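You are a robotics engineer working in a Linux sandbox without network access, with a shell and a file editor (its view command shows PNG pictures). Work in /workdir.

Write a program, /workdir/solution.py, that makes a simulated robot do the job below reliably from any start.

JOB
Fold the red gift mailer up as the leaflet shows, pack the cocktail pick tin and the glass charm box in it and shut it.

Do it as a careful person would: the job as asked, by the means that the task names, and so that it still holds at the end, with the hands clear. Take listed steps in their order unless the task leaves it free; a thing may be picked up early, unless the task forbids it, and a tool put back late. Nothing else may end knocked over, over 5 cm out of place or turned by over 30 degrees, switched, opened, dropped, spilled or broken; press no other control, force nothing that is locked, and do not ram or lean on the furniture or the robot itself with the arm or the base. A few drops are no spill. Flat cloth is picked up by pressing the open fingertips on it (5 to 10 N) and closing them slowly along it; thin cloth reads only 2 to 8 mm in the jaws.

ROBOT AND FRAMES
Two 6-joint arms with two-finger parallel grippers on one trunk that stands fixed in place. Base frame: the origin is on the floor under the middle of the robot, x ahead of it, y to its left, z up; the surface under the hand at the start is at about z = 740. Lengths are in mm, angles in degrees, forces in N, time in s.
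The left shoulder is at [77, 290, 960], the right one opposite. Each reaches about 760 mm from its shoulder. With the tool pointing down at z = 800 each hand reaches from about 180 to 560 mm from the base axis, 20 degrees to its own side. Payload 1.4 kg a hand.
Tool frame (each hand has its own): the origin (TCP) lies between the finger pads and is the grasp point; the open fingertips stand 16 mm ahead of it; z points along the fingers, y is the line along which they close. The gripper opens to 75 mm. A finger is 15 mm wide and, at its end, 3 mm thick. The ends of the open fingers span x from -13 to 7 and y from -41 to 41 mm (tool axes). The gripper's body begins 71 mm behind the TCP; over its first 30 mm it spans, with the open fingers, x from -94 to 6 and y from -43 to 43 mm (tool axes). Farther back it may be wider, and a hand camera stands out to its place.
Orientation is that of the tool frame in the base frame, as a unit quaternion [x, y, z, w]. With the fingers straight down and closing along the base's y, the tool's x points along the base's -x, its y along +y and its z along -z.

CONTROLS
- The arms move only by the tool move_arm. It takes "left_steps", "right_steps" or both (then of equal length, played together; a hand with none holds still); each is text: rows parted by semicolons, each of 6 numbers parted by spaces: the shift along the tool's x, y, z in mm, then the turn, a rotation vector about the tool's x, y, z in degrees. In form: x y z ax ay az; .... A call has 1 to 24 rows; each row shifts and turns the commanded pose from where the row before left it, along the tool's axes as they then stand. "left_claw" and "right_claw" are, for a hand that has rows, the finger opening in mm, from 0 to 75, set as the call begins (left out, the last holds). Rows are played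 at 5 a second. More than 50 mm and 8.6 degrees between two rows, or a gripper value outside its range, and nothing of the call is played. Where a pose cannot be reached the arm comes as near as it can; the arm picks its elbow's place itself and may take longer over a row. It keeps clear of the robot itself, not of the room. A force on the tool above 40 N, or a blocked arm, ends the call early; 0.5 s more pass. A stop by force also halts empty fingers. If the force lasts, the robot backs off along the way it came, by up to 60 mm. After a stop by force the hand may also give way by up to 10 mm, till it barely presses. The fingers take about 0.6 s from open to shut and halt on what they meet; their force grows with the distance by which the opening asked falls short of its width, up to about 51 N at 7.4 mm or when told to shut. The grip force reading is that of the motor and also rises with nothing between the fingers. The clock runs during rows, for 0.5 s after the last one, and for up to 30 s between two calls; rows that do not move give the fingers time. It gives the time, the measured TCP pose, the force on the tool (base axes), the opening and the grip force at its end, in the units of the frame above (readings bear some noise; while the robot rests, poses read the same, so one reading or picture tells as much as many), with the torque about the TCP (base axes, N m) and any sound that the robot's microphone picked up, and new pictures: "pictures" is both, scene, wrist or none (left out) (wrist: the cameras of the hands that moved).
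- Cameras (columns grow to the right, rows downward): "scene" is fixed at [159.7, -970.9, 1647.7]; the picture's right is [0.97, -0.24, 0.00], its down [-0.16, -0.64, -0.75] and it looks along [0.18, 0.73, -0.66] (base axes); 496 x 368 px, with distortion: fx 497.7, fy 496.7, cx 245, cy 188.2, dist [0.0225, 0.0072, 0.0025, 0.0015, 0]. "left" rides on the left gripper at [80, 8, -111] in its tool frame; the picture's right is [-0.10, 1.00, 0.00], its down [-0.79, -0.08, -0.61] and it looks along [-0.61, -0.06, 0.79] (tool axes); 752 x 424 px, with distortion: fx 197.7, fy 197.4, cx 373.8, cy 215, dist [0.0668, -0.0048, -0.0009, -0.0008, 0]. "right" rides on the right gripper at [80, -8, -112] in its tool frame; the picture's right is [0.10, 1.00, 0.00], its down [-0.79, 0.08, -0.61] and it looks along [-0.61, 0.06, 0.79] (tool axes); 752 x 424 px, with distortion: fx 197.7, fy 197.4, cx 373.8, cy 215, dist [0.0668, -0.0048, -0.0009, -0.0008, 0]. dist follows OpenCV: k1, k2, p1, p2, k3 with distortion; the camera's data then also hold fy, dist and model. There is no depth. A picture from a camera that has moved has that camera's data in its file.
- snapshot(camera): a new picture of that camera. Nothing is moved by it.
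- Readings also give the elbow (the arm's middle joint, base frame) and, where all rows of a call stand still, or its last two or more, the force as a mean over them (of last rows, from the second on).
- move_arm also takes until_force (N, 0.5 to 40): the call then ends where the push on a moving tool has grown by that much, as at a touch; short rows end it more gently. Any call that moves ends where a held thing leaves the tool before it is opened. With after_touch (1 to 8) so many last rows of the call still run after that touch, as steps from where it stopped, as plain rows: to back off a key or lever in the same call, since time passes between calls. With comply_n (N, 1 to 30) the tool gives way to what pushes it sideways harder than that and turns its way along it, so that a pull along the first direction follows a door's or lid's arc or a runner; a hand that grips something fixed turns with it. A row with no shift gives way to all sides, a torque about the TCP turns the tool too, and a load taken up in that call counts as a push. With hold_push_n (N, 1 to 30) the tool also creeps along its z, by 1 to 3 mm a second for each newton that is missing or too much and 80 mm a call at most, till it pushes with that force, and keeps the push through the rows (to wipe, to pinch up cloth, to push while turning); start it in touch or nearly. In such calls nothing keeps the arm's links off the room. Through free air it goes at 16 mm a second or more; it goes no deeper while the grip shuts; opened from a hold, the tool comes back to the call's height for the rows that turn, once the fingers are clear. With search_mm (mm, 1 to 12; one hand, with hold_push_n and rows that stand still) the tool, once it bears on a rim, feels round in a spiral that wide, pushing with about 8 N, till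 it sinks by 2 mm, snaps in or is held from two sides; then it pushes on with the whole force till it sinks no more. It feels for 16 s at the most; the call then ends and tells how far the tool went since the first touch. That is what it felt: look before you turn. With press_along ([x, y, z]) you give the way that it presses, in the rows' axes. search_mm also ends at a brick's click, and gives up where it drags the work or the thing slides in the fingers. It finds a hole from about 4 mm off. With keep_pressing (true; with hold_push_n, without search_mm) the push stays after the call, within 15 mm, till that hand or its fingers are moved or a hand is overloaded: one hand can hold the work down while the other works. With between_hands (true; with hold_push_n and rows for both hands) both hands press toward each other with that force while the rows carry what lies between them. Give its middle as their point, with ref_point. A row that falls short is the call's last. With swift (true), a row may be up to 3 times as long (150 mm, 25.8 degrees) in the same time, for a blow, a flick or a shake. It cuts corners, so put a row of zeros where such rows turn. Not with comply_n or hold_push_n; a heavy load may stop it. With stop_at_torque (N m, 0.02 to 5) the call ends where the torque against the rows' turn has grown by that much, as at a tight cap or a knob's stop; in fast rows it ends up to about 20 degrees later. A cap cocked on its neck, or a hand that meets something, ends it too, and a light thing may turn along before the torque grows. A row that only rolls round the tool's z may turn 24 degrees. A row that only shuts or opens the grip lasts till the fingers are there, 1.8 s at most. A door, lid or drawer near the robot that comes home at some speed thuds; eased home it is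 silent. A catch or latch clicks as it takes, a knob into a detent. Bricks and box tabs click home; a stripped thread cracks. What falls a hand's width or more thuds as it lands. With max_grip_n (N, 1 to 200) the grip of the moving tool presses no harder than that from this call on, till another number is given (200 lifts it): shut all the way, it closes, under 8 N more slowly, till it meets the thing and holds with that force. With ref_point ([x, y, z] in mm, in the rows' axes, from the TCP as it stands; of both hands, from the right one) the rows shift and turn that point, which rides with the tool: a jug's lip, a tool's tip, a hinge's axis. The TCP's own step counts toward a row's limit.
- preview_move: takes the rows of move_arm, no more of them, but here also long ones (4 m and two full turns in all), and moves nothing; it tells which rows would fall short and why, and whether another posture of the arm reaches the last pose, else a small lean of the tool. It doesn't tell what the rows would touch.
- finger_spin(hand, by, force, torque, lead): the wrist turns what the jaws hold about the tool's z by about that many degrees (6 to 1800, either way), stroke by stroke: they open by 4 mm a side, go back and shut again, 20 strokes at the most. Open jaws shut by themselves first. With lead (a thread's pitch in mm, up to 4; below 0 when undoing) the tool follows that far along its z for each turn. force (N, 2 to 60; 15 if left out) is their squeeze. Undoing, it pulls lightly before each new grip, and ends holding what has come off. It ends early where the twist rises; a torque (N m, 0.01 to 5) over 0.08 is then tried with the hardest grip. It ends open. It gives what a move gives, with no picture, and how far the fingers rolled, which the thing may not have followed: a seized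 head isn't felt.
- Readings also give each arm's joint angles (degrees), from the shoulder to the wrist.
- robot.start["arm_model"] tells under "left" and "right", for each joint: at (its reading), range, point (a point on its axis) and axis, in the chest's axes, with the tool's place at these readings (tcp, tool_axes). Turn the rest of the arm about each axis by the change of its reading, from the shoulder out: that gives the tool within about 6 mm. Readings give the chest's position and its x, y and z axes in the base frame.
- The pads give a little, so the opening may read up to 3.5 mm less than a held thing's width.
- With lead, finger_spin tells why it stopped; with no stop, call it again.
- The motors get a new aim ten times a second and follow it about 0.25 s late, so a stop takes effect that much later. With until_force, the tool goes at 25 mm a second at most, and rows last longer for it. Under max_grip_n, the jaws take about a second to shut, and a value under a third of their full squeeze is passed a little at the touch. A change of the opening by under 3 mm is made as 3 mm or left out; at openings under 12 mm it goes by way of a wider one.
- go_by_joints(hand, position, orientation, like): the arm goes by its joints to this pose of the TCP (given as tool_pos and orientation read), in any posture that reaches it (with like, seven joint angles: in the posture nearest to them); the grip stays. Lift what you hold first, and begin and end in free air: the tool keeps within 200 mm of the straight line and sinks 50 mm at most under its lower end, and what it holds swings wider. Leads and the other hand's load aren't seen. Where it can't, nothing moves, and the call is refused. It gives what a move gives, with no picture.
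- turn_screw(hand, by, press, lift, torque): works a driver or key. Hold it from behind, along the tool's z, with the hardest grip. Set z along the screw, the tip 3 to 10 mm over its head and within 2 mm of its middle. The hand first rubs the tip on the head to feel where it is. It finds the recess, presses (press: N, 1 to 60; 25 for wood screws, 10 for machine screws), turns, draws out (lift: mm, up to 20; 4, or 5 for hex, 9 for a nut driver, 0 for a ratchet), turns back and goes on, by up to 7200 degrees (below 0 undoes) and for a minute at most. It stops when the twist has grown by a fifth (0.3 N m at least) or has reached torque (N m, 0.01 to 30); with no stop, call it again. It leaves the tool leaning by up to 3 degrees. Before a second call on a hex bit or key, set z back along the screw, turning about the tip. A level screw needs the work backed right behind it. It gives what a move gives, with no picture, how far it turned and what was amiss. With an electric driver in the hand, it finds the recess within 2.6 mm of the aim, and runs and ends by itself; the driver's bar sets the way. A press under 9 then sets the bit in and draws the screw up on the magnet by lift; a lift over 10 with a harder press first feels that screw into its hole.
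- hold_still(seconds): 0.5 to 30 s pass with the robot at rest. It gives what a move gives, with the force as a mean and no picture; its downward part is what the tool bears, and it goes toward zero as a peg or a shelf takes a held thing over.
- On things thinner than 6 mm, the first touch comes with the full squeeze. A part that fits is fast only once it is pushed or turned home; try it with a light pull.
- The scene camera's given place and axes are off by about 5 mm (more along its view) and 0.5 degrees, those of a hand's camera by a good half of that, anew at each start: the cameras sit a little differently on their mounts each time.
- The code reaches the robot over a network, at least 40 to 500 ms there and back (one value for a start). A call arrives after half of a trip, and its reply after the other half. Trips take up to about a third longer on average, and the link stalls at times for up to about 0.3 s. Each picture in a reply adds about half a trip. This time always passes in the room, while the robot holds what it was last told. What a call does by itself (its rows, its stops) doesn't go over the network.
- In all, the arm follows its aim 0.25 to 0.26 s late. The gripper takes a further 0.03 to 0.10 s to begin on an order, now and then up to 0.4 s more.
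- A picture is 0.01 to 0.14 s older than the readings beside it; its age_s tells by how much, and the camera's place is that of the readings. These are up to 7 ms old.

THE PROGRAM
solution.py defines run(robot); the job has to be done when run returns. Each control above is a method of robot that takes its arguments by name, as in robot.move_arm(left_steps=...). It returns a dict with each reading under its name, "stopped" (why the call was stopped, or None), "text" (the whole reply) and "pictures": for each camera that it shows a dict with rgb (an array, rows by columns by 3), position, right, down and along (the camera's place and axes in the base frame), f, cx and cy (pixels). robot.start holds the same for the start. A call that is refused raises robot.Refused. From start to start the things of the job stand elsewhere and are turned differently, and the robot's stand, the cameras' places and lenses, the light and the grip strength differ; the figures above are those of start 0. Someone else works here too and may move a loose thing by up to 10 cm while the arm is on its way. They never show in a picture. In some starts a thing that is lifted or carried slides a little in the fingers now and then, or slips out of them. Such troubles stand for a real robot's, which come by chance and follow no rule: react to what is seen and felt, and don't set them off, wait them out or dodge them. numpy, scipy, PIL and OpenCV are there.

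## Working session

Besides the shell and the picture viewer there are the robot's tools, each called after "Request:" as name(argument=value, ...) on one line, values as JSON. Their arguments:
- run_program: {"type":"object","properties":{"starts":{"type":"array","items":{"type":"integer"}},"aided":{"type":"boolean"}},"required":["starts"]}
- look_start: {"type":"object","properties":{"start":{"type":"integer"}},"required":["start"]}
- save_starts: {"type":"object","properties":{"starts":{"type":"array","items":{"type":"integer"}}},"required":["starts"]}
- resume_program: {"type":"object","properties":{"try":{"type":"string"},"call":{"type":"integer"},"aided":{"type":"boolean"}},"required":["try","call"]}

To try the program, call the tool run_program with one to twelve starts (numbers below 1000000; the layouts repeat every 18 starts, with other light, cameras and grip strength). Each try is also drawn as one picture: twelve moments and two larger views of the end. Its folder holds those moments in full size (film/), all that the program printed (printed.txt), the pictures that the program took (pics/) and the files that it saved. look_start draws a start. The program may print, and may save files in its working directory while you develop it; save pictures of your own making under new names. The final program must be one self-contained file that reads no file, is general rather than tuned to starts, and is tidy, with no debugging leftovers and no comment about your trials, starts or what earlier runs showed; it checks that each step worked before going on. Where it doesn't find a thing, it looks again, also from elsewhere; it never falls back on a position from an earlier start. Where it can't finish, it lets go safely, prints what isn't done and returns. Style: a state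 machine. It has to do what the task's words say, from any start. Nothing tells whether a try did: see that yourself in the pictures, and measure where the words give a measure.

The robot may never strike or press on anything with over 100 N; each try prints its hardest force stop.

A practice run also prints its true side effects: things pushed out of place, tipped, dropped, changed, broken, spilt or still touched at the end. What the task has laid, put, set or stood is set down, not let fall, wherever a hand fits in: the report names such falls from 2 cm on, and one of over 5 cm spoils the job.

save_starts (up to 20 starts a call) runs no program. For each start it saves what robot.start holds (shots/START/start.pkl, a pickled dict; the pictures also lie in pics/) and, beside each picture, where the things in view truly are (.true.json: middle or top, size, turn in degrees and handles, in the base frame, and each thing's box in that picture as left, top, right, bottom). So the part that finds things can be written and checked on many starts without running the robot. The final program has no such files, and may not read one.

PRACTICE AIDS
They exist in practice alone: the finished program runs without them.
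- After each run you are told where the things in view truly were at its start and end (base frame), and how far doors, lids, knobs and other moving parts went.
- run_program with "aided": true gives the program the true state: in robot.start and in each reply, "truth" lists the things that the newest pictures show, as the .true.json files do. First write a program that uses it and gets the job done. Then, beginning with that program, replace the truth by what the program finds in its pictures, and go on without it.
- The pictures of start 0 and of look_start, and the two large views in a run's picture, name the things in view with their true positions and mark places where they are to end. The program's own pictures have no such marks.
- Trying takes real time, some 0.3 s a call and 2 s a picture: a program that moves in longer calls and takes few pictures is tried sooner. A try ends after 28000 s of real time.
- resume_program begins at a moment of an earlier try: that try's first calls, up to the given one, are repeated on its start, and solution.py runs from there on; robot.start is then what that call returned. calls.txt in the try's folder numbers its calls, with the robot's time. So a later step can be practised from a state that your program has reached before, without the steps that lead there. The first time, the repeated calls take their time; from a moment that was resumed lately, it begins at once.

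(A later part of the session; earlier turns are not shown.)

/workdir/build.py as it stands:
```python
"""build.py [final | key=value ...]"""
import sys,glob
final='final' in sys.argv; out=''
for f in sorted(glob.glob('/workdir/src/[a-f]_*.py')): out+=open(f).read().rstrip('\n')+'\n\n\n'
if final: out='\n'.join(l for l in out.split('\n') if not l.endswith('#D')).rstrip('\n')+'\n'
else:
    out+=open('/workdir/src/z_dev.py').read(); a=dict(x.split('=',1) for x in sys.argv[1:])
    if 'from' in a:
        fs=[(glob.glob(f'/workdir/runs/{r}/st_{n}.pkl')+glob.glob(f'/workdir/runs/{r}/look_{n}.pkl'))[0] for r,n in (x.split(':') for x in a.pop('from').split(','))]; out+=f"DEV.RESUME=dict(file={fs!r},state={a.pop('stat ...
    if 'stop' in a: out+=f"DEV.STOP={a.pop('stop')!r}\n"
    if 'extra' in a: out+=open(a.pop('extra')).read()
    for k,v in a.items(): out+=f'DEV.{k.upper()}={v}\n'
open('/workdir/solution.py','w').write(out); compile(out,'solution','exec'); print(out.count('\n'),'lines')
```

```bash
cd /workdir && cat src/c_vision.py; cat jumps.py; ls v | head -50
```

```text
# ------------------------------------------------------------------ vision

class View:
    """A picture with its camera's place, and the solids of the robot that may hide things in it.

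    doubt tells how far off the camera may be: along the base axes (mm) and about them (degrees).
    """

    def __init__(self, picture, axes, eye, doubt, solids):
        self.lens = {key: picture[key] for key in ("f", "fy", "cx", "cy", "dist")}
        self.axes, self.eye, self.doubt = axes, eye, np.repeat(doubt, 3)
        r, g, b = cv2.GaussianBlur(picture["rgb"].astype(np.float32), (0, 0), 0.7).transpose(2, 0, 1)
        self.chroma = np.minimum(r - g, r - 2 * g + b)
        self.redness = self.chroma / (r + 10)
        self.bluish = b > 1.08 * g
        self.shades = np.log(r + 20), 0.6 * np.log(g + 20)
        self.hidden = np.zeros(r.shape, np.uint8)
        for solid in solids:
            ahead = self.in_front(solid)
            if ahead.sum() > 2:
                cv2.fillConvexPoly(self.hidden, cv2.convexHull(np.int32(self.project(solid[ahead]))), 1)
        self.evidence = {"red": np.clip((self.redness - 0.3) / 0.08, -1, 1)}
        blueness, greenness = (b - np.maximum(r, g)) / (b + 10), (g - r) / (g + 10)
        lettering = np.ones((int(np.clip(3400 / (eye[2] - TABLE), 4, 14)) | 1,) * 2)
        for colour, shade in (("green", np.minimum(greenness - 0.04, greenness - blueness)),
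                              ("blue", np.minimum(blueness - 0.08, blueness - greenness + 0.05))):
            self.evidence["red"][shade > 0.08] = 0
            shade = cv2.morphologyEx(shade, cv2.MORPH_CLOSE, lettering) - 0.05 * self.hidden
            self.evidence[colour] = np.interp(shade, (-0.01, 0, 0.06, 0.2), (-0.1, 0, 0.8, 1.8)).astype(np.float32)
        for shade in self.evidence.values():
            shade[(self.hidden > 0) & (shade < 0)] = 0
        red, disc = self.evidence["red"], cv2.getStructuringElement(cv2.MORPH_ELLIPSE, (3, 3))
        self.clear_red = np.maximum(cv2.erode(red, disc), 0) + np.minimum(cv2.dilate(red, disc), 0)

    def in_front(self, points):
        local = (points - self.eye) @ self.axes
        return local[..., 2] > 0.3 * np.linalg.norm(local, axis=-1)

    def project(self, points):
        local = (points - self.eye) @ self.axes
        depth = np.maximum(local[..., 2], 0.3 * np.hypot(local[..., 0], local[..., 1]) + 1e-6)
        x, y = local[..., 0] / depth, local[..., 1] / depth
        k1, k2, p1, p2, k3 = self.lens["dist"]
        r2 = np.minimum(x * x + y * y, 6)
        gain = 1 + k1 * r2 + k2 * r2 ** 2 + k3 * r2 ** 3
        return np.stack([
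            self.lens["f"] * (x * gain + 2 * p1 * x * y + p2 * (r2 + 2 * x * x)) + self.lens["cx"],
            self.lens["fy"] * (y * gain + 2 * p2 * x * y + p1 * (r2 + 2 * y * y)) + self.lens["cy"]], -1)

    def pixel_size(self, thing):
        return norm(vec(*thing.place[:2], TABLE) - self.eye) / self.lens["f"]

    def silhouette(self, thing):
        outlines = thing.outlines(self.eye)
        ends = np.cumsum([len(outline) for outline in outlines])[:-1]
        return filled(self.hidden.shape, np.split(self.project(np.vstack(outlines)), ends))

    def table_map(self, colour, xs, ys):
        """The evidence of a colour, laid out on a grid on the table."""
        grid = np.stack(np.broadcast_arrays(xs[None], ys[:, None], TABLE), -1)
        pixels = self.project(grid).astype(np.float32)
        return cv2.remap(self.evidence[colour], pixels, None, cv2.INTER_LINEAR) * self.in_front(grid)

    def edges(self, mailer):
        """The outlines' pixels, their normals and spacing, and which are to show on the silhouette or within it."""
        points, placed = np.vstack(mailer.outlines(self.eye)), mailer.panels()
        outward = np.vstack([SAMPLES[name][1] @ placed[name][0].T for name in PANELS])
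        along = np.vstack([np.cross(Z, SAMPLES[name][1]) @ placed[name][0].T for name in PANELS])
        pixels = self.project(points)
        tangent = self.project(points + along) - pixels
        spacing = np.linalg.norm(tangent, axis=1)
        normal = tangent[:, ::-1] * (1, -1) / (spacing[:, None] + 1e-9)
        normal *= np.sign(((self.project(points + outward) - pixels) * normal).sum(1))[:, None]
        across = np.cross(points - self.eye, along)
        across *= np.sign((across * outward).sum(1, keepdims=True)) / (np.linalg.norm(across, axis=1)[:, None] + 1e-9)
        across *= 2.5 * self.pixel_size(mailer)
        before, own, beyond = (mailer.cast(self.eye, points + side * across) for side in (-1, 0, 1))
        shown = self.in_front(points) & (spacing > 0.05) & (own > -3)
        return pixels, normal, spacing, shown & np.isinf(beyond), shown & np.isfinite(before + beyond) & (
            before + beyond > 15)

    def find_edges(self, mailer, reach):
        """Pairs points of the mailer's outlines with the nearest borders of red, or of shade within the red."""
        pixels, normal, spacing, outer, inner = self.edges(mailer)
        free = outer | inner
        pixels, normal, spacing, outer = pixels[free], normal[free], spacing[free], outer[free]

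        def sample(image, offsets, order=1):
            at = pixels[:, None] + offsets[..., None] * normal[:, None]
            return map_coordinates(image, [at[..., 1], at[..., 0]], order=order, mode="nearest")

        steps = np.arange(-reach - 1, reach + 1.1, 0.5)
        drop, *changes = (profile[:, :-4] - profile[:, 4:]
                          for profile in (sample(image, steps) for image in (self.chroma, *self.shades)))
        drop = np.where(outer[:, None], drop, np.hypot(*changes))
        best = (drop * (1 - np.where(outer, 0.3, 0.6)[:, None] * abs(steps[2:-2]) / reach)).argmax(1)
        peak = np.clip(best, 1, drop.shape[1] - 2)
        a, b, c = (drop[np.arange(len(peak)), peak + i] for i in (-1, 0, 1))
        offset = steps[peak + 2] + np.clip(0.25 * (a - c) / np.minimum(a - 2 * b + c, -1e-6), -0.5, 0.5)
        found = pixels + offset[:, None] * normal
        across = offset[:, None] + vec(-2, 2.5)
        redness = sample(self.redness, across)
        open_to_view = ((found > 4) & (found < vec(*self.hidden.shape[::-1]) - 5)).all(1)
        open_to_view &= ~sample(self.hidden, across, 0).any(1)
        good = open_to_view & (best == peak) & np.where(outer, (redness[:, 0] > 0.3) & (redness[:, 1] < 0.27),
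                                                        (b > 0.09) & (redness.max(1) > 0.3))
        weight = np.minimum(1, 1.25 * spacing) * np.where(outer, 1, 0.5)
        return np.flatnonzero(free)[good], found[good], normal[good], weight[good], weight[open_to_view].sum()


def filled(shape, polygons):
    mask = np.zeros(shape, np.uint8)
    for polygon in polygons:
        cv2.fillPoly(mask, [np.int32(np.round(polygon * 16))], 1, shift=4)
    return mask


def search(thing, views, colour, span, turns, step, radius, pull=0.0):
    """Moves the thing to where it covers most of its colour, its first face counting double.

    Returns the share of it that is seen there.
    """
    half, shifts = int(radius / step), int(span / step)
    grid = np.arange(-half - shifts, half + shifts + 1) * step
    start = thing.place.copy()
    maps = [view.table_map(colour, start[0] + grid, start[1] + grid) for view in views]
    offsets = np.arange(-shifts, shifts + 1) * step
    out_of_reach = (abs(start[0] + offsets[None] - 410) > 230) | (abs(start[1] + offsets[:, None]) > 575)
    best = (-np.inf, 0, start)
    for turn in turns:
        thing.place = start + (0, 0, turn)
        total, shares = -pull * (np.hypot(offsets[None], offsets[:, None]) + abs(turn)) - 100 * out_of_reach, []
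        for view, seen in zip(views, maps):
            eye = view.eye
            shadows = [eye[:2] + (p[:, :2] - eye[:2]) * (eye[2] - TABLE) / np.maximum(eye[2] - p[:, 2:], 20)
                       for p in thing.outlines(eye)]
            shadows = [(shadow - start[:2]) / step + half for shadow in shadows]
            shape = filled((2 * half + 1,) * 2, shadows) + filled((2 * half + 1,) * 2, shadows[:1])
            shares.append(cv2.matchTemplate(seen, shape.astype(np.float32), cv2.TM_CCORR) / max(shape.sum(), 1))
            total = total + shares[-1]
        i, j = np.unravel_index(total.argmax(), total.shape)
        if total[i, j] > best[0]:
            best = total[i, j], max(share[i, j] for share in shares), start + (offsets[j], offsets[i], turn)
    thing.place = best[2]
    return best[1]


def agreement(mailer, views):
    """How well the pictures bear the belief out: by the red that it covers and by the edges that show."""
    score = 0.0
    for view in views:
        *_, weights, total = view.find_edges(mailer, 2)
        area = view.clear_red[view.silhouette(mailer) > 0].sum() * view.pixel_size(mailer) ** 2
        score += weights.sum() - total / 2 + area / 100
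    return score


def scan(mailer, views, crease):
    """Gives a crease the angle that fits best, if that fits clearly better than the believed one. Tells if so."""
    believed, scores = mailer.angle[crease], {}
    for angle in (believed, *range(0, 103, 6)):
        mailer.angle[crease] = angle
        scores[angle] = agreement(mailer, views) - 14 * (angle != believed)
    mailer.angle[crease] = max(scores, key=scores.get)
    return mailer.angle[crease] != believed


def refine(mailer, views, creases=(), reaches=(8, 5, 3), place_doubt=10.0):
    """Least squares on the silhouette: the mailer's place, the given creases, and the cameras within their doubt.

    Returns the share of the silhouette that lies on a border of red, and the information on the unknowns.
    """
    creases = list(dict.fromkeys(creases))
    first = 3 + len(creases)
    doubt = np.concatenate([[place_doubt] * 3, [3.0] * len(creases), *(np.r_[view.doubt, 0.2] for view in views)])
    moved = np.zeros(len(doubt))
    for reach in reaches:
        matches = [view.find_edges(mailer, reach) for view in views]
        for _ in range(2):
            info, pull, placed = np.diag(doubt ** -2.0), moved / doubt ** 2, mailer.panels()
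            on_border = 0
            for k, (view, (good, found, normal, weight, _)) in enumerate(zip(views, matches)):
                points = np.vstack(mailer.outlines(view.eye))[good]
                pixels, column = view.project(points), first + 7 * k
                slope = np.stack([((view.project(points + 0.1 * e) - pixels) * normal).sum(1) * 10
                                  for e in np.eye(3)], 1)
                jacobian = np.zeros((len(points), len(doubt)))
                jacobian[:, :2] = slope[:, :2]
                jacobian[:, 2] = np.radians(np.cross(points - mailer.frame()[0], slope)[:, 2])
                for i, crease in enumerate(creases):
                    (axes, origin), (_, point, axis, _) = placed[crease], PANELS[crease]
                    torque = np.cross(points - origin - axes @ vec(*point, 0), slope) @ (axes @ vec(*axis, 0))
                    jacobian[:, 3 + i] = np.radians(torque) * CARRIED[crease][good]
                jacobian[:, column:column + 3] = -slope
                jacobian[:, column + 3:column + 6] = -np.radians(np.cross(points - view.eye, slope))
                jacobian[:, column + 6] = 1
                error = ((pixels - found) * normal).sum(1) + moved[column + 6]
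                on_border += weight @ (abs(error) < 1.5)
                weight = weight / (1 + (error / (0.25 * reach)) ** 2)
                info += jacobian.T @ (weight[:, None] * jacobian)
                pull += jacobian.T @ (weight * error)
            step = -np.linalg.solve(info, pull)
            moved += step
            mailer.place = mailer.place + step[:3]
            for crease, change in zip(creases, step[3:]):
                mailer.angle[crease] += change
            for view, change in zip(views, step[first:].reshape(-1, 7)):
                view.eye, view.axes = view.eye + change[:3], rotation(change[3:6]) @ view.axes
    return on_border / max(40, sum(match[4] for match in matches)), info


def find_mailer(mailer, pictures, outcomes):
    """Finds the mailer's place and folds. outcomes are sets of angles that it may have now, the likeliest first.

    Returns the share of its edges that show.
    """
    fits = []
    for outcome in outcomes:
        trial, views = copy.deepcopy(mailer), [copy.copy(view) for view in pictures]
        trial.angle.update(outcome)
        search(trial, views, "red", 120, range(-30, 31, 5), 4, 300, pull=0.001)
        loose = [crease for crease in ("back", "front") if trial.angle[crease] > 3]
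        loose += [crease for crease in outcome if 3 < trial.angle[crease] < 78]
        refine(trial, views, loose)
        fits.append((agreement(trial, views) - 10 * bool(fits), trial, views, loose))
    _, trial, views, loose = max(fits, key=lambda fit: fit[0])
    for doubtful in (dict.fromkeys(itertools.chain(*outcomes)), CREASES):
        for _ in range(3):
            changed = [crease for crease in doubtful if scan(trial, views, crease)]
            loose += changed
            share = refine(trial, views, loose)[0]
            if not changed:
                break
        if share > 0.7:
            break
    mailer.place = trial.place
    mailer.angle.update(trial.angle)
    return share


def share_in_box(item, floor, mailer, views):
    """How much of an item's top shows over a floor in the box, where the shade leaves little of its colour."""
    origin, frame = mailer.frame()
    grid = vec(*itertools.product(range(-80, 81, 4), range(-50, 51, 4), [floor + item.size[2]]))
    points, shows = origin + grid @ frame.T, np.zeros(len(grid), bool)
    for view in views:
        pixels = view.project(points)
        seen = view.in_front(points) & (mailer.cast(view.eye, points) > 0)
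        seen &= ((pixels > 0) & (pixels < vec(*view.hidden.shape[::-1]) - 1)).all(1)
        at = tuple(np.int32(np.round(pixels[seen])).T[::-1])
        shows[seen] |= (view.redness[at] < 0.15) & (view.bluish[at] == (item.colour == "blue")) & (view.hidden[at] == 0)
    return 16 * shows.sum() / item.size[:2].prod()


def find_item(item, views, span):
    """Looks for an item within span of its believed place; tells whether it is seen."""
    believed = item.place.copy()
    search(item, views, item.colour, span, range(-90, 90, 15), 5, 100, pull=0.0005)
    share = search(item, views, item.colour, 9, np.arange(-10, 11, 2.0), 1.5, 100)
    if share < 0.45:
        item.place = believed
    return share >= 0.45

import sys,re,glob
for f in sorted(glob.glob('runs/'+sys.argv[1]+'*/out.txt')):
    prev=None; out=[]
    for l in open(f):
        if 'LOOK' in l: prev=None
        m=re.search(r'M\((-?\d+) (-?\d+) y(-?\d+)',l)
        if m:
            c=[int(x) for x in m.groups()]
            if prev and (max(abs(c[0]-prev[0]),abs(c[1]-prev[1]))>16 or abs(c[2]-prev[2])>7): out.append(' '.join(l.split()[:2])+str([a-b for a,b in zip(c,prev)]))
            prev=c
    print(f.split('/')[1],out)
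a.png
closeups.pkl
dec.png
itemcol.pkl
o1.txt
o2.txt
s0.png
scenes0.png
scenes1.png
src_087
```

```bash
cd /workdir && python3 build.py final && grep -n "DEV\|#D" solution.py; awk 'length>120' solution.py | wc -l; python3 -c "import solution" && (python3 -m pyflakes solution.py 2>/dev/null || true); cp solution.py v/final_098.py; python3 jumps.py 097
```

```text
1922 lines
0
097_start45 []
097_start46 []
097_start47 []
097_start48 []
097_start49 []
097_start50 []
097_start51 []
097_start52 []
097_start53 []
097_start55 []
097_start58 []
097_start59 []
```

Request:
run_program(starts=[1000,1001,1002,1003,1004,1005,1006,1007,1008,1009,1010,1011])

```text
start 1000: the program ran to its end; ended at 1042 s after 474 calls; force stops 0; side effects: none; picture: runs/098_start1000/film.png
truly, at the start (base frame, mm): red gift mailer middle [364.0, 6.0, 741.0], turned -83.0 degrees; cocktail pick tin middle [413.0, 258.0, 749.0], turned -40.0 degrees; red gift mailer inside top [368.0, 6.0, 743.0], turned -83.0 degrees; glass charm box middle [423.0, -311.0, 750.0], turned -116.0 degrees; red gift mailer left wall top middle [344.0, 165.0, 741.0], turned to 0.0 degrees (shut 90.0, open 0.0); red gift mailer right front ear middle [293.0, -119.0, 741.0], turned to -0.0 degrees (shut 90.0, open 0.0); red gift mailer left outer wall middle [349.0, 130.0, 741.0], turned to -0.0 degrees (shut 90.0, open 0.0); red gift mailer left inner wall middle [340.0, 199.0, 741.0], turned to 0.0 degrees (shut 90.0, open 0.0); red gift mailer right outer wall middle [380.0, -118.0, 741.0], turned to -0.0 degrees (shut 90.0, open 0.0); red gift mailer right wall top middle [384.0, -153.0, 741.0], turned to 0.0 degrees (shut 90.0, open 0.0); red gift mailer left back ear middle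 [436.0, 131.0, 741.0], turned to 0.0 degrees (shut 90.0, open 0.0); red gift mailer right inner wall middle [389.0, -187.0, 741.0], turned to 0.0 degrees (shut 90.0, open 0.0); red gift mailer left front ear middle [264.0, 109.0, 741.0], turned to -0.0 degrees (shut 90.0, open 0.0); red gift mailer front wall middle [277.0, -5.0, 741.0], turned to 0.0 degrees (shut 90.0, open 0.0); red gift mailer right back ear middle [465.0, -97.0, 741.0], turned to 0.0 degrees (shut 90.0, open 0.0); red gift mailer left lid wing middle [525.0, 132.0, 741.0], turned to 0.0 degrees (shut 90.0, open 0.0)
truly, at the end (base frame, mm): red gift mailer right wall top middle [411.0, -85.0, 805.0], turned to 82.0 degrees (shut 90.0, open 0.0); red gift mailer left wall top middle [406.0, 95.0, 805.0], turned to 80.6 degrees (shut 90.0, open 0.0); red gift mailer right outer wall middle [411.0, -88.0, 773.0], turned to 89.6 degrees (shut 90.0, open 0.0); red gift mailer left outer wall middle [405.0, 99.0, 773.0], turned to 89.6 degrees (shut 90.0, open 0.0); red gift mailer right inner wall middle [411.0, -81.0, 774.0], turned to 97.3 degrees (shut 90.0, open 0.0); red gift mailer right lid wing middle [412.0, -77.0, 779.0], turned to 89.0 degrees (shut 90.0, open 0.0); red gift mailer left inner wall middle [406.0, 92.0, 775.0], turned to 98.7 degrees (shut 90.0, open 0.0); red gift mailer lid middle [409.0, 5.0, 802.0], turned to 91.5 degrees (shut 90.0, open 0.0); red gift mailer front wall middle [352.0, 3.0, 773.0], turned to 89.3 degrees (shut 90.0, open 0.0)
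truly, parts that move: red gift mailer left wall top turns from 90 (shut) to 0 (open) degrees: 0 at the start, -0.4 to 99.5 on the way, 80.6 at the end; red gift mailer right front ear turns from 90 (shut) to 0 (open) degrees: -0 at the start, -18.8 to 150.2 on the way, 89.5 at the end; red gift mailer left outer wall turns from 90 (shut) to 0 (open) degrees: -0 at the start, -0 to 90.4 on the way, 89.6 at the end; red gift mailer left inner wall turns from 90 (shut) to 0 (open) degrees: 0 at the start, -0.3 to 112.1 on the way, 98.7 at the end; red gift mailer right outer wall turns from 90 (shut) to 0 (open) degrees: -0 at the start, -3.4 to 90.4 on the way, 89.6 at the end; red gift mailer right wall top turns from 90 (shut) to 0 (open) degrees: 0 at the start, -0.4 to 99.2 on the way, 82 at the end; red gift mailer left back ear turns from 90 (shut) to 0 (open) degrees: 0 at the start, -23 to 155.5 on the way, 89.5 at the end; red gift mailer right inner wall turns from 90 (shut) to 0 (open) degrees: 0 at the start, 0 to 110.4 on the way, 97.3 at the end
The mailer is folded, packed and shut.

start 1001: the program ran to its end; ended at 994 s after 457 calls; force stops 0; side effects: none; picture: runs/098_start1001/film.png
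truly, at the start (base frame, mm): red gift mailer middle [343.0, 128.0, 741.0], turned -99.0 degrees; cocktail pick tin middle [379.0, 416.0, 749.0], turned -87.0 degrees; red gift mailer inside top [346.0, 127.0, 743.0], turned -99.0 degrees; glass charm box middle [363.0, -256.0, 750.0], turned -132.0 degrees; red gift mailer right inner wall middle [313.0, -64.0, 741.0], turned to 0.0 degrees (shut 90.0, open 0.0); red gift mailer right wall top middle [318.0, -30.0, 741.0], turned to 0.0 degrees (shut 90.0, open 0.0); red gift mailer right outer wall middle [323.0, 4.0, 741.0], turned to -0.0 degrees (shut 90.0, open 0.0); red gift mailer right front ear middle [239.0, 28.0, 741.0], turned to -0.0 degrees (shut 90.0, open 0.0); red gift mailer right back ear middle [410.0, 1.0, 741.0], turned to 0.0 degrees (shut 90.0, open 0.0); red gift mailer front wall middle [256.0, 141.0, 741.0], turned to 0.0 degrees (shut 90.0, open 0.0); red gift mailer back wall middle [430.0, 114.0, 741.0], turned to -0.0 degrees (shut 90.0, open 0.0); red gift mailer right lid wing middle [499.0, -3.0, 741.0], turned to 0.0 degrees (shut 90.0, open 0.0); red gift mailer lid middle [515.0, 101.0, 741.0], turned to -0.0 degrees (shut 90.0, open 0.0); red gift mailer left inner wall middle [372.0, 320.0, 741.0], turned to 0.0 degrees (shut 90.0, open 0.0); red gift mailer left front ear middle [275.0, 255.0, 741.0], turned to -0.0 degrees (shut 90.0, open 0.0); red gift mailer left outer wall middle [362.0, 251.0, 741.0], turned to -0.0 degrees (shut 90.0, open 0.0)
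truly, at the end (base frame, mm): red gift mailer right wall top middle [398.0, -92.0, 805.0], turned to 82.0 degrees (shut 90.0, open 0.0); red gift mailer left wall top middle [386.0, 88.0, 805.0], turned to 81.5 degrees (shut 90.0, open 0.0); red gift mailer right outer wall middle [399.0, -95.0, 773.0], turned to 89.6 degrees (shut 90.0, open 0.0); red gift mailer left outer wall middle [386.0, 91.0, 773.0], turned to 89.6 degrees (shut 90.0, open 0.0); red gift mailer right inner wall middle [398.0, -88.0, 774.0], turned to 97.3 degrees (shut 90.0, open 0.0); red gift mailer left inner wall middle [386.0, 84.0, 775.0], turned to 97.8 degrees (shut 90.0, open 0.0); red gift mailer lid middle [393.0, -2.0, 802.0], turned to 91.5 degrees (shut 90.0, open 0.0); red gift mailer front wall middle [336.0, -6.0, 773.0], turned to 89.3 degrees (shut 90.0, open 0.0); red gift mailer tuck flap middle [339.0, -6.0, 772.0], turned to 88.1 degrees (shut 90.0, open 0.0); red gift mailer back wall middle [448.0, 2.0, 773.0], turned to 90.9 degrees (shut 90.0, open 0.0); mailer leaflet middle [732.0, 59.0, 873.0], turned -102.0 degrees
truly, parts that move: red gift mailer right inner wall turns from 90 (shut) to 0 (open) degrees: 0 at the start, 0 to 110.3 on the way, 97.3 at the end; red gift mailer right wall top turns from 90 (shut) to 0 (open) degrees: 0 at the start, -0.4 to 99 on the way, 82 at the end; red gift mailer right outer wall turns from 90 (shut) to 0 (open) degrees: -0 at the start, -0 to 90.4 on the way, 89.6 at the end; red gift mailer right front ear turns from 90 (shut) to 0 (open) degrees: -0 at the start, -11.3 to 149.4 on the way, 89.5 at the end; red gift mailer right back ear turns from 90 (shut) to 0 (open) degrees: 0 at the start, -20.3 to 158.2 on the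 way, 89.5 at the end; red gift mailer front wall turns from 90 (shut) to 0 (open) degrees: 0 at the start, 0 to 140.3 on the way, 89.3 at the end; red gift mailer back wall turns from 90 (shut) to 0 (open) degrees: -0 at the start, -0 to 145 on the way, 90.9 at the end; red gift mailer right lid wing turns from 90 (shut) to 0 (open) degrees: 0 at the start, 0 to 89 on the way, 89 at the end
The mailer is folded, packed and shut.

start 1002: the program ran to its end; ended at 1090 s after 466 calls; force stops 0; side effects: none; picture: runs/098_start1002/film.png
truly, at the start (base frame, mm): red gift mailer middle [269.0, -42.0, 741.0], turned -63.0 degrees; cocktail pick tin middle [361.0, 263.0, 749.0], turned 87.0 degrees; red gift mailer inside top [273.0, -40.0, 743.0], turned -63.0 degrees; glass charm box middle [351.0, -399.0, 750.0], turned 68.0 degrees; red gift mailer left back ear middle [294.0, 100.0, 741.0], turned to 0.0 degrees (shut 90.0, open 0.0); red gift mailer right inner wall middle [358.0, -215.0, 741.0], turned to 0.0 degrees (shut 90.0, open 0.0); red gift mailer left lid wing middle [376.0, 131.0, 741.0], turned to 0.0 degrees (shut 90.0, open 0.0); red gift mailer right wall top middle [342.0, -184.0, 741.0], turned to 0.0 degrees (shut 90.0, open 0.0); red gift mailer back wall middle [347.0, -2.0, 741.0], turned to -0.0 degrees (shut 90.0, open 0.0); red gift mailer left outer wall middle [212.0, 69.0, 741.0], turned to -0.0 degrees (shut 90.0, open 0.0); red gift mailer right outer wall middle [326.0, -153.0, 741.0], turned to -0.0 degrees (shut 90.0, open 0.0); red gift mailer lid middle [424.0, 38.0, 741.0], turned to -0.0 degrees (shut 90.0, open 0.0); red gift mailer left wall top middle [196.0, 100.0, 741.0], turned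 to 0.0 degrees (shut 90.0, open 0.0); red gift mailer right front ear middle [244.0, -184.0, 741.0], turned to -0.0 degrees (shut 90.0, open 0.0); red gift mailer left inner wall middle [180.0, 131.0, 741.0], turned to 0.0 degrees (shut 90.0, open 0.0); red gift mailer right back ear middle [399.0, -105.0, 741.0], turned to 0.0 degrees (shut 90.0, open 0.0)
truly, at the end (base frame, mm): red gift mailer right wall top middle [414.0, -99.0, 805.0], turned to 81.2 degrees (shut 90.0, open 0.0); red gift mailer left wall top middle [405.0, 82.0, 805.0], turned to 81.5 degrees (shut 90.0, open 0.0); red gift mailer right outer wall middle [415.0, -102.0, 773.0], turned to 89.6 degrees (shut 90.0, open 0.0); red gift mailer right inner wall middle [414.0, -95.0, 775.0], turned to 98.1 degrees (shut 90.0, open 0.0); red gift mailer right lid wing middle [415.0, -91.0, 779.0], turned to 89.0 degrees (shut 90.0, open 0.0); red gift mailer left outer wall middle [404.0, 85.0, 773.0], turned to 89.6 degrees (shut 90.0, open 0.0); red gift mailer left inner wall middle [405.0, 78.0, 775.0], turned to 97.8 degrees (shut 90.0, open 0.0); red gift mailer lid middle [410.0, -8.0, 802.0], turned to 91.5 degrees (shut 90.0, open 0.0); red gift mailer front wall middle [353.0, -12.0, 773.0], turned to 89.3 degrees (shut 90.0, open 0.0); mailer leaflet middle [716.0, 10.0, 873.0], turned -85.0 degrees
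truly, parts that move: red gift mailer left back ear turns from 90 (shut) to 0 (open) degrees: 0 at the start, -25.4 to 149.1 on the way, 89.5 at the end; red gift mailer right inner wall turns from 90 (shut) to 0 (open) degrees: 0 at the start, 0 to 110.1 on the way, 98.1 at the end; red gift mailer left lid wing turns from 90 (shut) to 0 (open) degrees: 0 at the start, -1.5 to 90.4 on the way, 89 at the end; red gift mailer right wall top turns from 90 (shut) to 0 (open) degrees: 0 at the start, -0.2 to 99.4 on the way, 81.2 at the end; red gift mailer back wall turns from 90 (shut) to 0 (open) degrees: -0 at the start, -0 to 146.9 on the way, 91.2 at the end; red gift mailer left outer wall turns from 90 (shut) to 0 (open) degrees: -0 at the start, -0.3 to 90.4 on the way, 89.6 at the end; red gift mailer right outer wall turns from 90 (shut) to 0 (open) degrees: -0 at the start, -0.4 to 90.4 on the way, 89.6 at the end; red gift mailer lid turns from 90 (shut) to 0 (open) degrees: -0 at the start, -3.8 to 91.5 on the way, 91.5 at the end
The mailer is folded, packed and shut.

start 1003: the program ran to its end; ended at 1070 s after 458 calls; force stops 0; side effects: none; picture: runs/098_start1003/film.png
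truly, at the start (base frame, mm): red gift mailer middle [347.0, -16.0, 741.0], turned -71.0 degrees; cocktail pick tin middle [508.0, 275.0, 749.0], turned 148.0 degrees; red gift mailer inside top [350.0, -15.0, 743.0], turned -71.0 degrees; glass charm box middle [484.0, -308.0, 750.0], turned 47.0 degrees; red gift mailer left front ear middle [227.0, 65.0, 741.0], turned to -0.0 degrees (shut 90.0, open 0.0); red gift mailer left outer wall middle [306.0, 102.0, 741.0], turned to -0.0 degrees (shut 90.0, open 0.0); red gift mailer left wall top middle [295.0, 135.0, 741.0], turned to 0.0 degrees (shut 90.0, open 0.0); red gift mailer left inner wall middle [284.0, 168.0, 741.0], turned to 0.0 degrees (shut 90.0, open 0.0); red gift mailer left back ear middle [391.0, 121.0, 741.0], turned to 0.0 degrees (shut 90.0, open 0.0); red gift mailer front wall middle [263.0, -44.0, 741.0], turned to 0.0 degrees (shut 90.0, open 0.0); red gift mailer back wall middle [430.0, 12.0, 741.0], turned to -0.0 degrees (shut 90.0, open 0.0); red gift mailer left lid wing middle [478.0, 140.0, 741.0], turned to 0.0 degrees (shut 90.0, open 0.0); red gift mailer right front ear middle [302.0, -153.0, 741.0], turned to -0.0 degrees (shut 90.0, open 0.0); red gift mailer lid middle [512.0, 40.0, 741.0], turned to -0.0 degrees (shut 90.0, open 0.0); red gift mailer right outer wall middle [387.0, -134.0, 741.0], turned to -0.0 degrees (shut 90.0, open 0.0); red gift mailer right back ear middle [466.0, -97.0, 741.0], turned to 0.0 degrees (shut 90.0, open 0.0)
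truly, at the end (base frame, mm): red gift mailer right wall top middle [410.0, -99.0, 805.0], turned to 81.9 degrees (shut 90.0, open 0.0); red gift mailer left wall top middle [407.0, 81.0, 805.0], turned to 80.5 degrees (shut 90.0, open 0.0); red gift mailer right outer wall middle [410.0, -103.0, 773.0], turned to 89.6 degrees (shut 90.0, open 0.0); red gift mailer right inner wall middle [410.0, -96.0, 774.0], turned to 97.4 degrees (shut 90.0, open 0.0); red gift mailer right lid wing middle [411.0, -92.0, 779.0], turned to 89.0 degrees (shut 90.0, open 0.0); red gift mailer left outer wall middle [407.0, 84.0, 773.0], turned to 89.6 degrees (shut 90.0, open 0.0); red gift mailer left inner wall middle [407.0, 77.0, 775.0], turned to 98.7 degrees (shut 90.0, open 0.0); red gift mailer lid middle [409.0, -9.0, 802.0], turned to 91.5 degrees (shut 90.0, open 0.0); red gift mailer front wall middle [351.0, -10.0, 773.0], turned to 89.3 degrees (shut 90.0, open 0.0); red gift mailer back wall middle [464.0, -8.0, 773.0], turned to 90.9 degrees (shut 90.0, open 0.0)
truly, parts that move: red gift mailer left front ear turns from 90 (shut) to 0 (open) degrees: -0 at the start, -12.6 to 149.1 on the way, 89.5 at the end; red gift mailer left outer wall turns from 90 (shut) to 0 (open) degrees: -0 at the start, -1.8 to 90.4 on the way, 89.6 at the end; red gift mailer left wall top turns from 90 (shut) to 0 (open) degrees: 0 at the start, -0.3 to 99.4 on the way, 80.5 at the end; red gift mailer left inner wall turns from 90 (shut) to 0 (open) degrees: 0 at the start, 0 to 110.2 on the way, 98.7 at the end; red gift mailer left back ear turns from 90 (shut) to 0 (open) degrees: 0 at the start, -17.8 to 154.2 on the way, 89.5 at the end; red gift mailer front wall turns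 from 90 (shut) to 0 (open) degrees: 0 at the start, 0 to 141 on the way, 89.3 at the end; red gift mailer back wall turns from 90 (shut) to 0 (open) degrees: -0 at the start, -0 to 144.1 on the way, 90.9 at the end; red gift mailer left lid wing turns from 90 (shut) to 0 (open) degrees: 0 at the start, -0.3 to 90.3 on the way, 89 at the end
The mailer is folded, packed and shut.

start 1004: the program ran to its end; ended at 1037 s after 488 calls; force stops 0; side effects: none; picture: runs/098_start1004/film.png
truly, at the start (base frame, mm): red gift mailer middle [326.0, -2.0, 741.0], turned -113.0 degrees; cocktail pick tin middle [409.0, 259.0, 749.0], turned 137.0 degrees; red gift mailer inside top [330.0, -4.0, 743.0], turned -113.0 degrees; glass charm box middle [404.0, -378.0, 750.0], turned -154.0 degrees; red gift mailer right wall top middle [264.0, -150.0, 741.0], turned to 0.0 degrees (shut 90.0, open 0.0); red gift mailer right inner wall middle [251.0, -181.0, 741.0], turned to 0.0 degrees (shut 90.0, open 0.0); red gift mailer right outer wall middle [278.0, -118.0, 741.0], turned to -0.0 degrees (shut 90.0, open 0.0); red gift mailer right back ear middle [362.0, -142.0, 741.0], turned to 0.0 degrees (shut 90.0, open 0.0); red gift mailer right front ear middle [202.0, -75.0, 741.0], turned to -0.0 degrees (shut 90.0, open 0.0); red gift mailer right lid wing middle [447.0, -167.0, 741.0], turned to 0.0 degrees (shut 90.0, open 0.0); red gift mailer back wall middle [408.0, -37.0, 741.0], turned to -0.0 degrees (shut 90.0, open 0.0); red gift mailer front wall middle [246.0, 32.0, 741.0], turned to 0.0 degrees (shut 90.0, open 0.0); red gift mailer lid middle [487.0, -70.0, 741.0], turned to -0.0 degrees (shut 90.0, open 0.0); red gift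 mailer left inner wall middle [402.0, 177.0, 741.0], turned to 0.0 degrees (shut 90.0, open 0.0); red gift mailer left front ear middle [291.0, 137.0, 741.0], turned to -0.0 degrees (shut 90.0, open 0.0); red gift mailer tuck flap middle [563.0, -102.0, 741.0], turned to -0.0 degrees (shut 90.0, open 0.0)
truly, at the end (base frame, mm): red gift mailer middle [412.0, -14.0, 741.0], turned -89.0 degrees; red gift mailer right wall top middle [414.0, -104.0, 805.0], turned to 80.7 degrees (shut 90.0, open 0.0); red gift mailer left wall top middle [410.0, 76.0, 805.0], turned to 78.9 degrees (shut 90.0, open 0.0); red gift mailer right outer wall middle [414.0, -108.0, 773.0], turned to 89.6 degrees (shut 90.0, open 0.0); red gift mailer right inner wall middle [414.0, -101.0, 775.0], turned to 98.5 degrees (shut 90.0, open 0.0); red gift mailer left outer wall middle [410.0, 79.0, 773.0], turned to 89.7 degrees (shut 90.0, open 0.0); red gift mailer left inner wall middle [410.0, 72.0, 775.0], turned to 100.4 degrees (shut 90.0, open 0.0); red gift mailer left lid wing middle [412.0, 68.0, 779.0], turned to 89.0 degrees (shut 90.0, open 0.0); red gift mailer lid middle [413.0, -14.0, 802.0], turned to 91.5 degrees (shut 90.0, open 0.0); red gift mailer front wall middle [355.0, -15.0, 773.0], turned to 89.3 degrees (shut 90.0, open 0.0); red gift mailer back wall middle [468.0, -13.0, 773.0], turned to 90.9 degrees (shut 90.0, open 0.0); mailer leaflet middle [722.0, -22.0, 873.0], turned -79.0 degrees
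truly, parts that move: red gift mailer right wall top turns from 90 (shut) to 0 (open) degrees: 0 at the start, -0.7 to 91.5 on the way, 80.7 at the end; red gift mailer right inner wall turns from 90 (shut) to 0 (open) degrees: 0 at the start, -0.6 to 110.4 on the way, 98.5 at the end; red gift mailer right outer wall turns from 90 (shut) to 0 (open) degrees: -0 at the start, -0.9 to 90.4 on the way, 89.6 at the end; red gift mailer right back ear turns from 90 (shut) to 0 (open) degrees: 0 at the start, -11.1 to 156.7 on the way, 89.5 at the end; red gift mailer right front ear turns from 90 (shut) to 0 (open) degrees: -0 at the start, -8.1 to 149.1 on the way, 89.5 at the end; red gift mailer right lid wing turns from 90 (shut) to 0 (open) degrees: 0 at the start, 0 to 89.4 on the way, 89 at the end; red gift mailer back wall turns from 90 (shut) to 0 (open) degrees: -0 at the start, -0 to 141.4 on the way, 90.9 at the end; red gift mailer front wall turns from 90 (shut) to 0 (open) degrees: 0 at the start, 0 to 138.8 on the way, 89.3 at the end
pack: stopped in row 11 (right hand): the held thing left the tool; the commanded pose is now the measured one
The mailer is folded, packed and shut.

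start 1005: the program ran to its end; ended at 933 s after 418 calls; force stops 0; side effects: none; picture: runs/098_start1005/film.png
truly, at the start (base frame, mm): red gift mailer middle [293.0, 103.0, 741.0], turned -89.0 degrees; cocktail pick tin middle [357.0, 416.0, 749.0], turned -106.0 degrees; red gift mailer inside top [297.0, 103.0, 743.0], turned -89.0 degrees; glass charm box middle [399.0, -287.0, 750.0], turned 176.0 degrees; red gift mailer left wall top middle [289.0, 263.0, 741.0], turned to 0.0 degrees (shut 90.0, open 0.0); red gift mailer left inner wall middle [289.0, 297.0, 741.0], turned to 0.0 degrees (shut 90.0, open 0.0); red gift mailer left outer wall middle [290.0, 228.0, 741.0], turned to -0.0 degrees (shut 90.0, open 0.0); red gift mailer left back ear middle [377.0, 220.0, 741.0], turned to 0.0 degrees (shut 90.0, open 0.0); red gift mailer left front ear middle [204.0, 216.0, 741.0], turned to -0.0 degrees (shut 90.0, open 0.0); red gift mailer left lid wing middle [465.0, 212.0, 741.0], turned to 0.0 degrees (shut 90.0, open 0.0); red gift mailer back wall middle [381.0, 105.0, 741.0], turned to -0.0 degrees (shut 90.0, open 0.0); red gift mailer front wall middle [205.0, 101.0, 741.0], turned to 0.0 degrees (shut 90.0, open 0.0); red gift mailer lid middle [467.0, 107.0, 741.0], turned to -0.0 degrees (shut 90.0, open 0.0); red gift mailer right outer wall middle [296.0, -22.0, 741.0], turned to -0.0 degrees (shut 90.0, open 0.0); red gift mailer right back ear middle [382.0, -10.0, 741.0], turned to 0.0 degrees (shut 90.0, open 0.0); red gift mailer right front ear middle [209.0, -14.0, 741.0], turned to -0.0 degrees (shut 90.0, open 0.0)
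truly, at the end (base frame, mm): red gift mailer right wall top middle [397.0, -104.0, 805.0], turned to 79.9 degrees (shut 90.0, open 0.0); red gift mailer left wall top middle [402.0, 76.0, 805.0], turned to 80.7 degrees (shut 90.0, open 0.0); red gift mailer right outer wall middle [397.0, -108.0, 773.0], turned to 89.6 degrees (shut 90.0, open 0.0); red gift mailer right inner wall middle [397.0, -101.0, 775.0], turned to 99.4 degrees (shut 90.0, open 0.0); red gift mailer right lid wing middle [399.0, -97.0, 779.0], turned to 89.0 degrees (shut 90.0, open 0.0); red gift mailer left outer wall middle [402.0, 79.0, 773.0], turned to 89.6 degrees (shut 90.0, open 0.0); red gift mailer left inner wall middle [401.0, 72.0, 775.0], turned to 98.5 degrees (shut 90.0, open 0.0); red gift mailer lid middle [400.0, -14.0, 802.0], turned to 91.5 degrees (shut 90.0, open 0.0); red gift mailer front wall middle [343.0, -13.0, 773.0], turned to 89.3 degrees (shut 90.0, open 0.0); red gift mailer back wall middle [455.0, -15.0, 773.0], turned to 90.9 degrees (shut 90.0, open 0.0); mailer leaflet middle [690.0, 54.0, 873.0], turned -86.0 degrees
truly, parts that move: red gift mailer left wall top turns from 90 (shut) to 0 (open) degrees: 0 at the start, -0.4 to 99.4 on the way, 80.7 at the end; red gift mailer left inner wall turns from 90 (shut) to 0 (open) degrees: 0 at the start, 0 to 102.9 on the way, 98.5 at the end; red gift mailer left outer wall turns from 90 (shut) to 0 (open) degrees: -0 at the start, -0.5 to 90.4 on the way, 89.6 at the end; red gift mailer left back ear turns from 90 (shut) to 0 (open) degrees: 0 at the start, -22.5 to 152.6 on the way, 89.5 at the end; red gift mailer left front ear turns from 90 (shut) to 0 (open) degrees: -0 at the start, -13.8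 to 148.5 on the way, 89.5 at the end; red gift mailer left lid wing turns from 90 (shut) to 0 (open) degrees: 0 at the start, -1.1 to 90 on the way, 89 at the end; red gift mailer back wall turns from 90 (shut) to 0 (open) degrees: -0 at the start, -0 to 145.9 on the way, 90.9 at the end; red gift mailer front wall turns from 90 (shut) to 0 (open) degrees: 0 at the start, 0 to 141.6 on the way, 89.3 at the end
The mailer is folded, packed and shut.

start 1006: the program ran to its end; ended at 1033 s after 421 calls; force stops 0; side effects: none; picture: runs/098_start1006/film.png
truly, at the start (base frame, mm): red gift mailer middle [373.0, -68.0, 741.0], turned -86.0 degrees; cocktail pick tin middle [479.0, 395.0, 749.0], turned -172.0 degrees; red gift mailer inside top [377.0, -67.0, 743.0], turned -86.0 degrees; glass charm box middle [507.0, -287.0, 750.0], turned -13.0 degrees; red gift mailer left inner wall middle [359.0, 126.0, 741.0], turned to 0.0 degrees (shut 90.0, open 0.0); red gift mailer left wall top middle [362.0, 92.0, 741.0], turned to 0.0 degrees (shut 90.0, open 0.0); red gift mailer left outer wall middle [364.0, 57.0, 741.0], turned to -0.0 degrees (shut 90.0, open 0.0); red gift mailer left front ear middle [278.0, 41.0, 741.0], turned to -0.0 degrees (shut 90.0, open 0.0); red gift mailer left back ear middle [451.0, 53.0, 741.0], turned to 0.0 degrees (shut 90.0, open 0.0); red gift mailer front wall middle [285.0, -74.0, 741.0], turned to 0.0 degrees (shut 90.0, open 0.0); red gift mailer left lid wing middle [540.0, 49.0, 741.0], turned to 0.0 degrees (shut 90.0, open 0.0); red gift mailer back wall middle [461.0, -62.0, 741.0], turned to -0.0 degrees (shut 90.0, open 0.0); red gift mailer right inner wall middle [386.0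, -261.0, 741.0], turned to 0.0 degrees (shut 90.0, open 0.0); red gift mailer right wall top middle [384.0, -227.0, 741.0], turned to 0.0 degrees (shut 90.0, open 0.0); red gift mailer right front ear middle [294.0, -188.0, 741.0], turned to -0.0 degrees (shut 90.0, open 0.0); red gift mailer lid middle [547.0, -56.0, 741.0], turned to -0.0 degrees (shut 90.0, open 0.0)
truly, at the end (base frame, mm): red gift mailer right wall top middle [401.0, -105.0, 805.0], turned to 80.7 degrees (shut 90.0, open 0.0); red gift mailer left wall top middle [411.0, 75.0, 805.0], turned to 78.4 degrees (shut 90.0, open 0.0); red gift mailer right outer wall middle [401.0, -108.0, 773.0], turned to 89.6 degrees (shut 90.0, open 0.0); red gift mailer right inner wall middle [401.0, -101.0, 775.0], turned to 98.6 degrees (shut 90.0, open 0.0); red gift mailer left outer wall middle [411.0, 79.0, 773.0], turned to 89.7 degrees (shut 90.0, open 0.0); red gift mailer left inner wall middle [411.0, 72.0, 775.0], turned to 100.8 degrees (shut 90.0, open 0.0); red gift mailer lid middle [406.0, -15.0, 802.0], turned to 91.5 degrees (shut 90.0, open 0.0); red gift mailer front wall middle [349.0, -11.0, 773.0], turned to 89.3 degrees (shut 90.0, open 0.0)
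truly, parts that move: red gift mailer left inner wall turns from 90 (shut) to 0 (open) degrees: 0 at the start, 0 to 110.2 on the way, 100.8 at the end; red gift mailer left wall top turns from 90 (shut) to 0 (open) degrees: 0 at the start, -0.3 to 99.5 on the way, 78.4 at the end; red gift mailer left outer wall turns from 90 (shut) to 0 (open) degrees: -0 at the start, -0.2 to 90.4 on the way, 89.7 at the end; red gift mailer left front ear turns from 90 (shut) to 0 (open) degrees: -0 at the start, -6.6 to 149.1 on the way, 89.5 at the end; red gift mailer left back ear turns from 90 (shut) to 0 (open) degrees: 0 at the start, -19.2 to 153.2 on the way, 89.5 at the end; red gift mailer front wall turns from 90 (shut) to 0 (open) degrees: 0 at the start, 0 to 138.1 on the way, 89.3 at the end; red gift mailer left lid wing turns from 90 (shut) to 0 (open) degrees: 0 at the start, -1.4 to 91.5 on the way, 89 at the end; red gift mailer back wall turns from 90 (shut) to 0 (open) degrees: -0 at the start, -0 to 144.7 on the way, 91.2 at the end
The mailer is folded, packed and shut.

start 1007: the program ran to its end; ended at 1057 s after 440 calls; force stops 0; side effects: none; picture: runs/098_start1007/film.png
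truly, at the start (base frame, mm): red gift mailer middle [268.0, 10.0, 741.0], turned -76.0 degrees; cocktail pick tin middle [365.0, 291.0, 749.0], turned 25.0 degrees; red gift mailer inside top [272.0, 11.0, 743.0], turned -76.0 degrees; glass charm box middle [370.0, -314.0, 750.0], turned -113.0 degrees; red gift mailer right outer wall middle [298.0, -112.0, 741.0], turned to -0.0 degrees (shut 90.0, open 0.0); red gift mailer right wall top middle [306.0, -145.0, 741.0], turned to 0.0 degrees (shut 90.0, open 0.0); red gift mailer right back ear middle [380.0, -81.0, 741.0], turned to 0.0 degrees (shut 90.0, open 0.0); red gift mailer right inner wall middle [315.0, -179.0, 741.0], turned to 0.0 degrees (shut 90.0, open 0.0); red gift mailer right front ear middle [212.0, -122.0, 741.0], turned to -0.0 degrees (shut 90.0, open 0.0); red gift mailer left back ear middle [325.0, 142.0, 741.0], turned to 0.0 degrees (shut 90.0, open 0.0); red gift mailer back wall middle [354.0, 31.0, 741.0], turned to -0.0 degrees (shut 90.0, open 0.0); red gift mailer left outer wall middle [239.0, 131.0, 741.0], turned to -0.0 degrees (shut 90.0, open 0.0); red gift mailer left wall top middle [231.0, 165.0, 741.0], turned to 0.0 degrees (shut 90.0, open 0.0); red gift mailer right lid wing middle [463.0, -51.0, 741.0], turned to 0.0 degrees (shut 90.0, open 0.0); red gift mailer front wall middle [183.0, -11.0, 741.0], turned to 0.0 degrees (shut 90.0, open 0.0); red gift mailer left lid wing middle [413.0, 154.0, 741.0], turned to 0.0 degrees (shut 90.0, open 0.0)
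truly, at the end (base frame, mm): red gift mailer right wall top middle [389.0, -98.0, 805.0], turned to 79.0 degrees (shut 90.0, open 0.0); red gift mailer left wall top middle [395.0, 82.0, 805.0], turned to 79.4 degrees (shut 90.0, open 0.0); red gift mailer right outer wall middle [389.0, -101.0, 773.0], turned to 89.7 degrees (shut 90.0, open 0.0); red gift mailer right inner wall middle [389.0, -94.0, 775.0], turned to 100.2 degrees (shut 90.0, open 0.0); red gift mailer right lid wing middle [391.0, -90.0, 779.0], turned to 89.0 degrees (shut 90.0, open 0.0); red gift mailer left outer wall middle [395.0, 86.0, 773.0], turned to 89.7 degrees (shut 90.0, open 0.0); red gift mailer left inner wall middle [395.0, 78.0, 775.0], turned to 99.9 degrees (shut 90.0, open 0.0); red gift mailer lid middle [393.0, -8.0, 802.0], turned to 91.5 degrees (shut 90.0, open 0.0); red gift mailer front wall middle [335.0, -6.0, 773.0], turned to 89.3 degrees (shut 90.0, open 0.0); red gift mailer back wall middle [448.0, -10.0, 773.0], turned to 90.9 degrees (shut 90.0, open 0.0); mailer leaflet middle [687.0, 42.0, 873.0], turned -77.0 degrees
truly, parts that move: red gift mailer right outer wall turns from 90 (shut) to 0 (open) degrees: -0 at the start, -0.8 to 90.4 on the way, 89.7 at the end; red gift mailer right wall top turns from 90 (shut) to 0 (open) degrees: 0 at the start, -0.4 to 99.3 on the way, 79 at the end; red gift mailer right back ear turns from 90 (shut) to 0 (open) degrees: 0 at the start, -20.7 to 154.8 on the way, 89.5 at the end; red gift mailer right inner wall turns from 90 (shut) to 0 (open) degrees: 0 at the start, 0 to 109.4 on the way, 100.2 at the end; red gift mailer right front ear turns from 90 (shut) to 0 (open) degrees: -0 at the start, -14.9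 to 149.3 on the way, 89.5 at the end; red gift mailer left back ear turns from 90 (shut) to 0 (open) degrees: 0 at the start, -20.7 to 154.1 on the way, 89.5 at the end; red gift mailer back wall turns from 90 (shut) to 0 (open) degrees: -0 at the start, -0 to 145.3 on the way, 90.9 at the end; red gift mailer left outer wall turns from 90 (shut) to 0 (open) degrees: -0 at the start, -0.2 to 90.4 on the way, 89.7 at the end
The mailer is folded, packed and shut.

start 1008: the program ran to its end; ended at 1006 s after 451 calls; force stops 0; side effects: none; picture: runs/098_start1008/film.png
truly, at the start (base frame, mm): red gift mailer middle [328.0, -20.0, 741.0], turned -52.0 degrees; cocktail pick tin middle [361.0, 320.0, 749.0], turned -172.0 degrees; red gift mailer inside top [331.0, -18.0, 743.0], turned -52.0 degrees; glass charm box middle [355.0, -288.0, 750.0], turned -124.0 degrees; red gift mailer left back ear middle [324.0, 124.0, 741.0], turned to 0.0 degrees (shut 90.0, open 0.0); red gift mailer left outer wall middle [250.0, 78.0, 741.0], turned to -0.0 degrees (shut 90.0, open 0.0); red gift mailer left wall top middle [228.0, 105.0, 741.0], turned to 0.0 degrees (shut 90.0, open 0.0); red gift mailer left lid wing middle [399.0, 171.0, 741.0], turned to 0.0 degrees (shut 90.0, open 0.0); red gift mailer left inner wall middle [207.0, 132.0, 741.0], turned to 0.0 degrees (shut 90.0, open 0.0); red gift mailer back wall middle [397.0, 35.0, 741.0], turned to -0.0 degrees (shut 90.0, open 0.0); red gift mailer lid middle [464.0, 88.0, 741.0], turned to -0.0 degrees (shut 90.0, open 0.0); red gift mailer left front ear middle [188.0, 16.0, 741.0], turned to -0.0 degrees (shut 90.0, open 0.0); red gift mailer front wall middle [259.0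, -75.0, 741.0], turned to 0.0 degrees (shut 90.0, open 0.0); red gift mailer tuck flap middle [529.0, 140.0, 741.0], turned to -0.0 degrees (shut 90.0, open 0.0); red gift mailer right back ear middle [467.0, -56.0, 741.0], turned to 0.0 degrees (shut 90.0, open 0.0); red gift mailer right lid wing middle [530.0, 6.0, 741.0], turned to 0.0 degrees (shut 90.0, open 0.0)
truly, at the end (base frame, mm): red gift mailer right wall top middle [383.0, -95.0, 805.0], turned to 79.8 degrees (shut 90.0, open 0.0); red gift mailer left wall top middle [384.0, 86.0, 805.0], turned to 79.5 degrees (shut 90.0, open 0.0); red gift mailer right outer wall middle [383.0, -98.0, 773.0], turned to 89.6 degrees (shut 90.0, open 0.0); red gift mailer right inner wall middle [383.0, -91.0, 775.0], turned to 99.5 degrees (shut 90.0, open 0.0); red gift mailer left outer wall middle [384.0, 89.0, 773.0], turned to 89.7 degrees (shut 90.0, open 0.0); red gift mailer left inner wall middle [384.0, 82.0, 775.0], turned to 99.8 degrees (shut 90.0, open 0.0); red gift mailer lid middle [384.0, -4.0, 802.0], turned to 91.5 degrees (shut 90.0, open 0.0); red gift mailer front wall middle [326.0, -4.0, 773.0], turned to 89.3 degrees (shut 90.0, open 0.0); red gift mailer back wall middle [439.0, -5.0, 773.0], turned to 90.9 degrees (shut 90.0, open 0.0); mailer leaflet middle [719.0, -25.0, 873.0], turned -78.0 degrees
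truly, parts that move: red gift mailer left back ear turns from 90 (shut) to 0 (open) degrees: 0 at the start, -21.9 to 154.7 on the way, 89.5 at the end; red gift mailer left outer wall turns from 90 (shut) to 0 (open) degrees: -0 at the start, -0.1 to 90.4 on the way, 89.7 at the end; red gift mailer left wall top turns from 90 (shut) to 0 (open) degrees: 0 at the start, -0.4 to 99.4 on the way, 79.5 at the end; red gift mailer left lid wing turns from 90 (shut) to 0 (open) degrees: 0 at the start, -1.4 to 89.2 on the way, 89 at the end; red gift mailer left inner wall turns from 90 (shut) to 0 (open) degrees: 0 at the start, 0 to 108.7 on the way, 99.8 at the end; red gift mailer back wall turns from 90 (shut) to 0 (open) degrees: -0 at the start, -0 to 145.6 on the way, 90.9 at the end; red gift mailer lid turns from 90 (shut) to 0 (open) degrees: -0 at the start, -4.1 to 91.5 on the way, 91.5 at the end; red gift mailer left front ear turns from 90 (shut) to 0 (open) degrees: -0 at the start, -7.6 to 148.8 on the way, 89.5 at the end
The mailer is folded, packed and shut.

start 1009: the program ran to its end; ended at 1047 s after 463 calls; force stops 0; side effects: none; picture: runs/098_start1009/film.png
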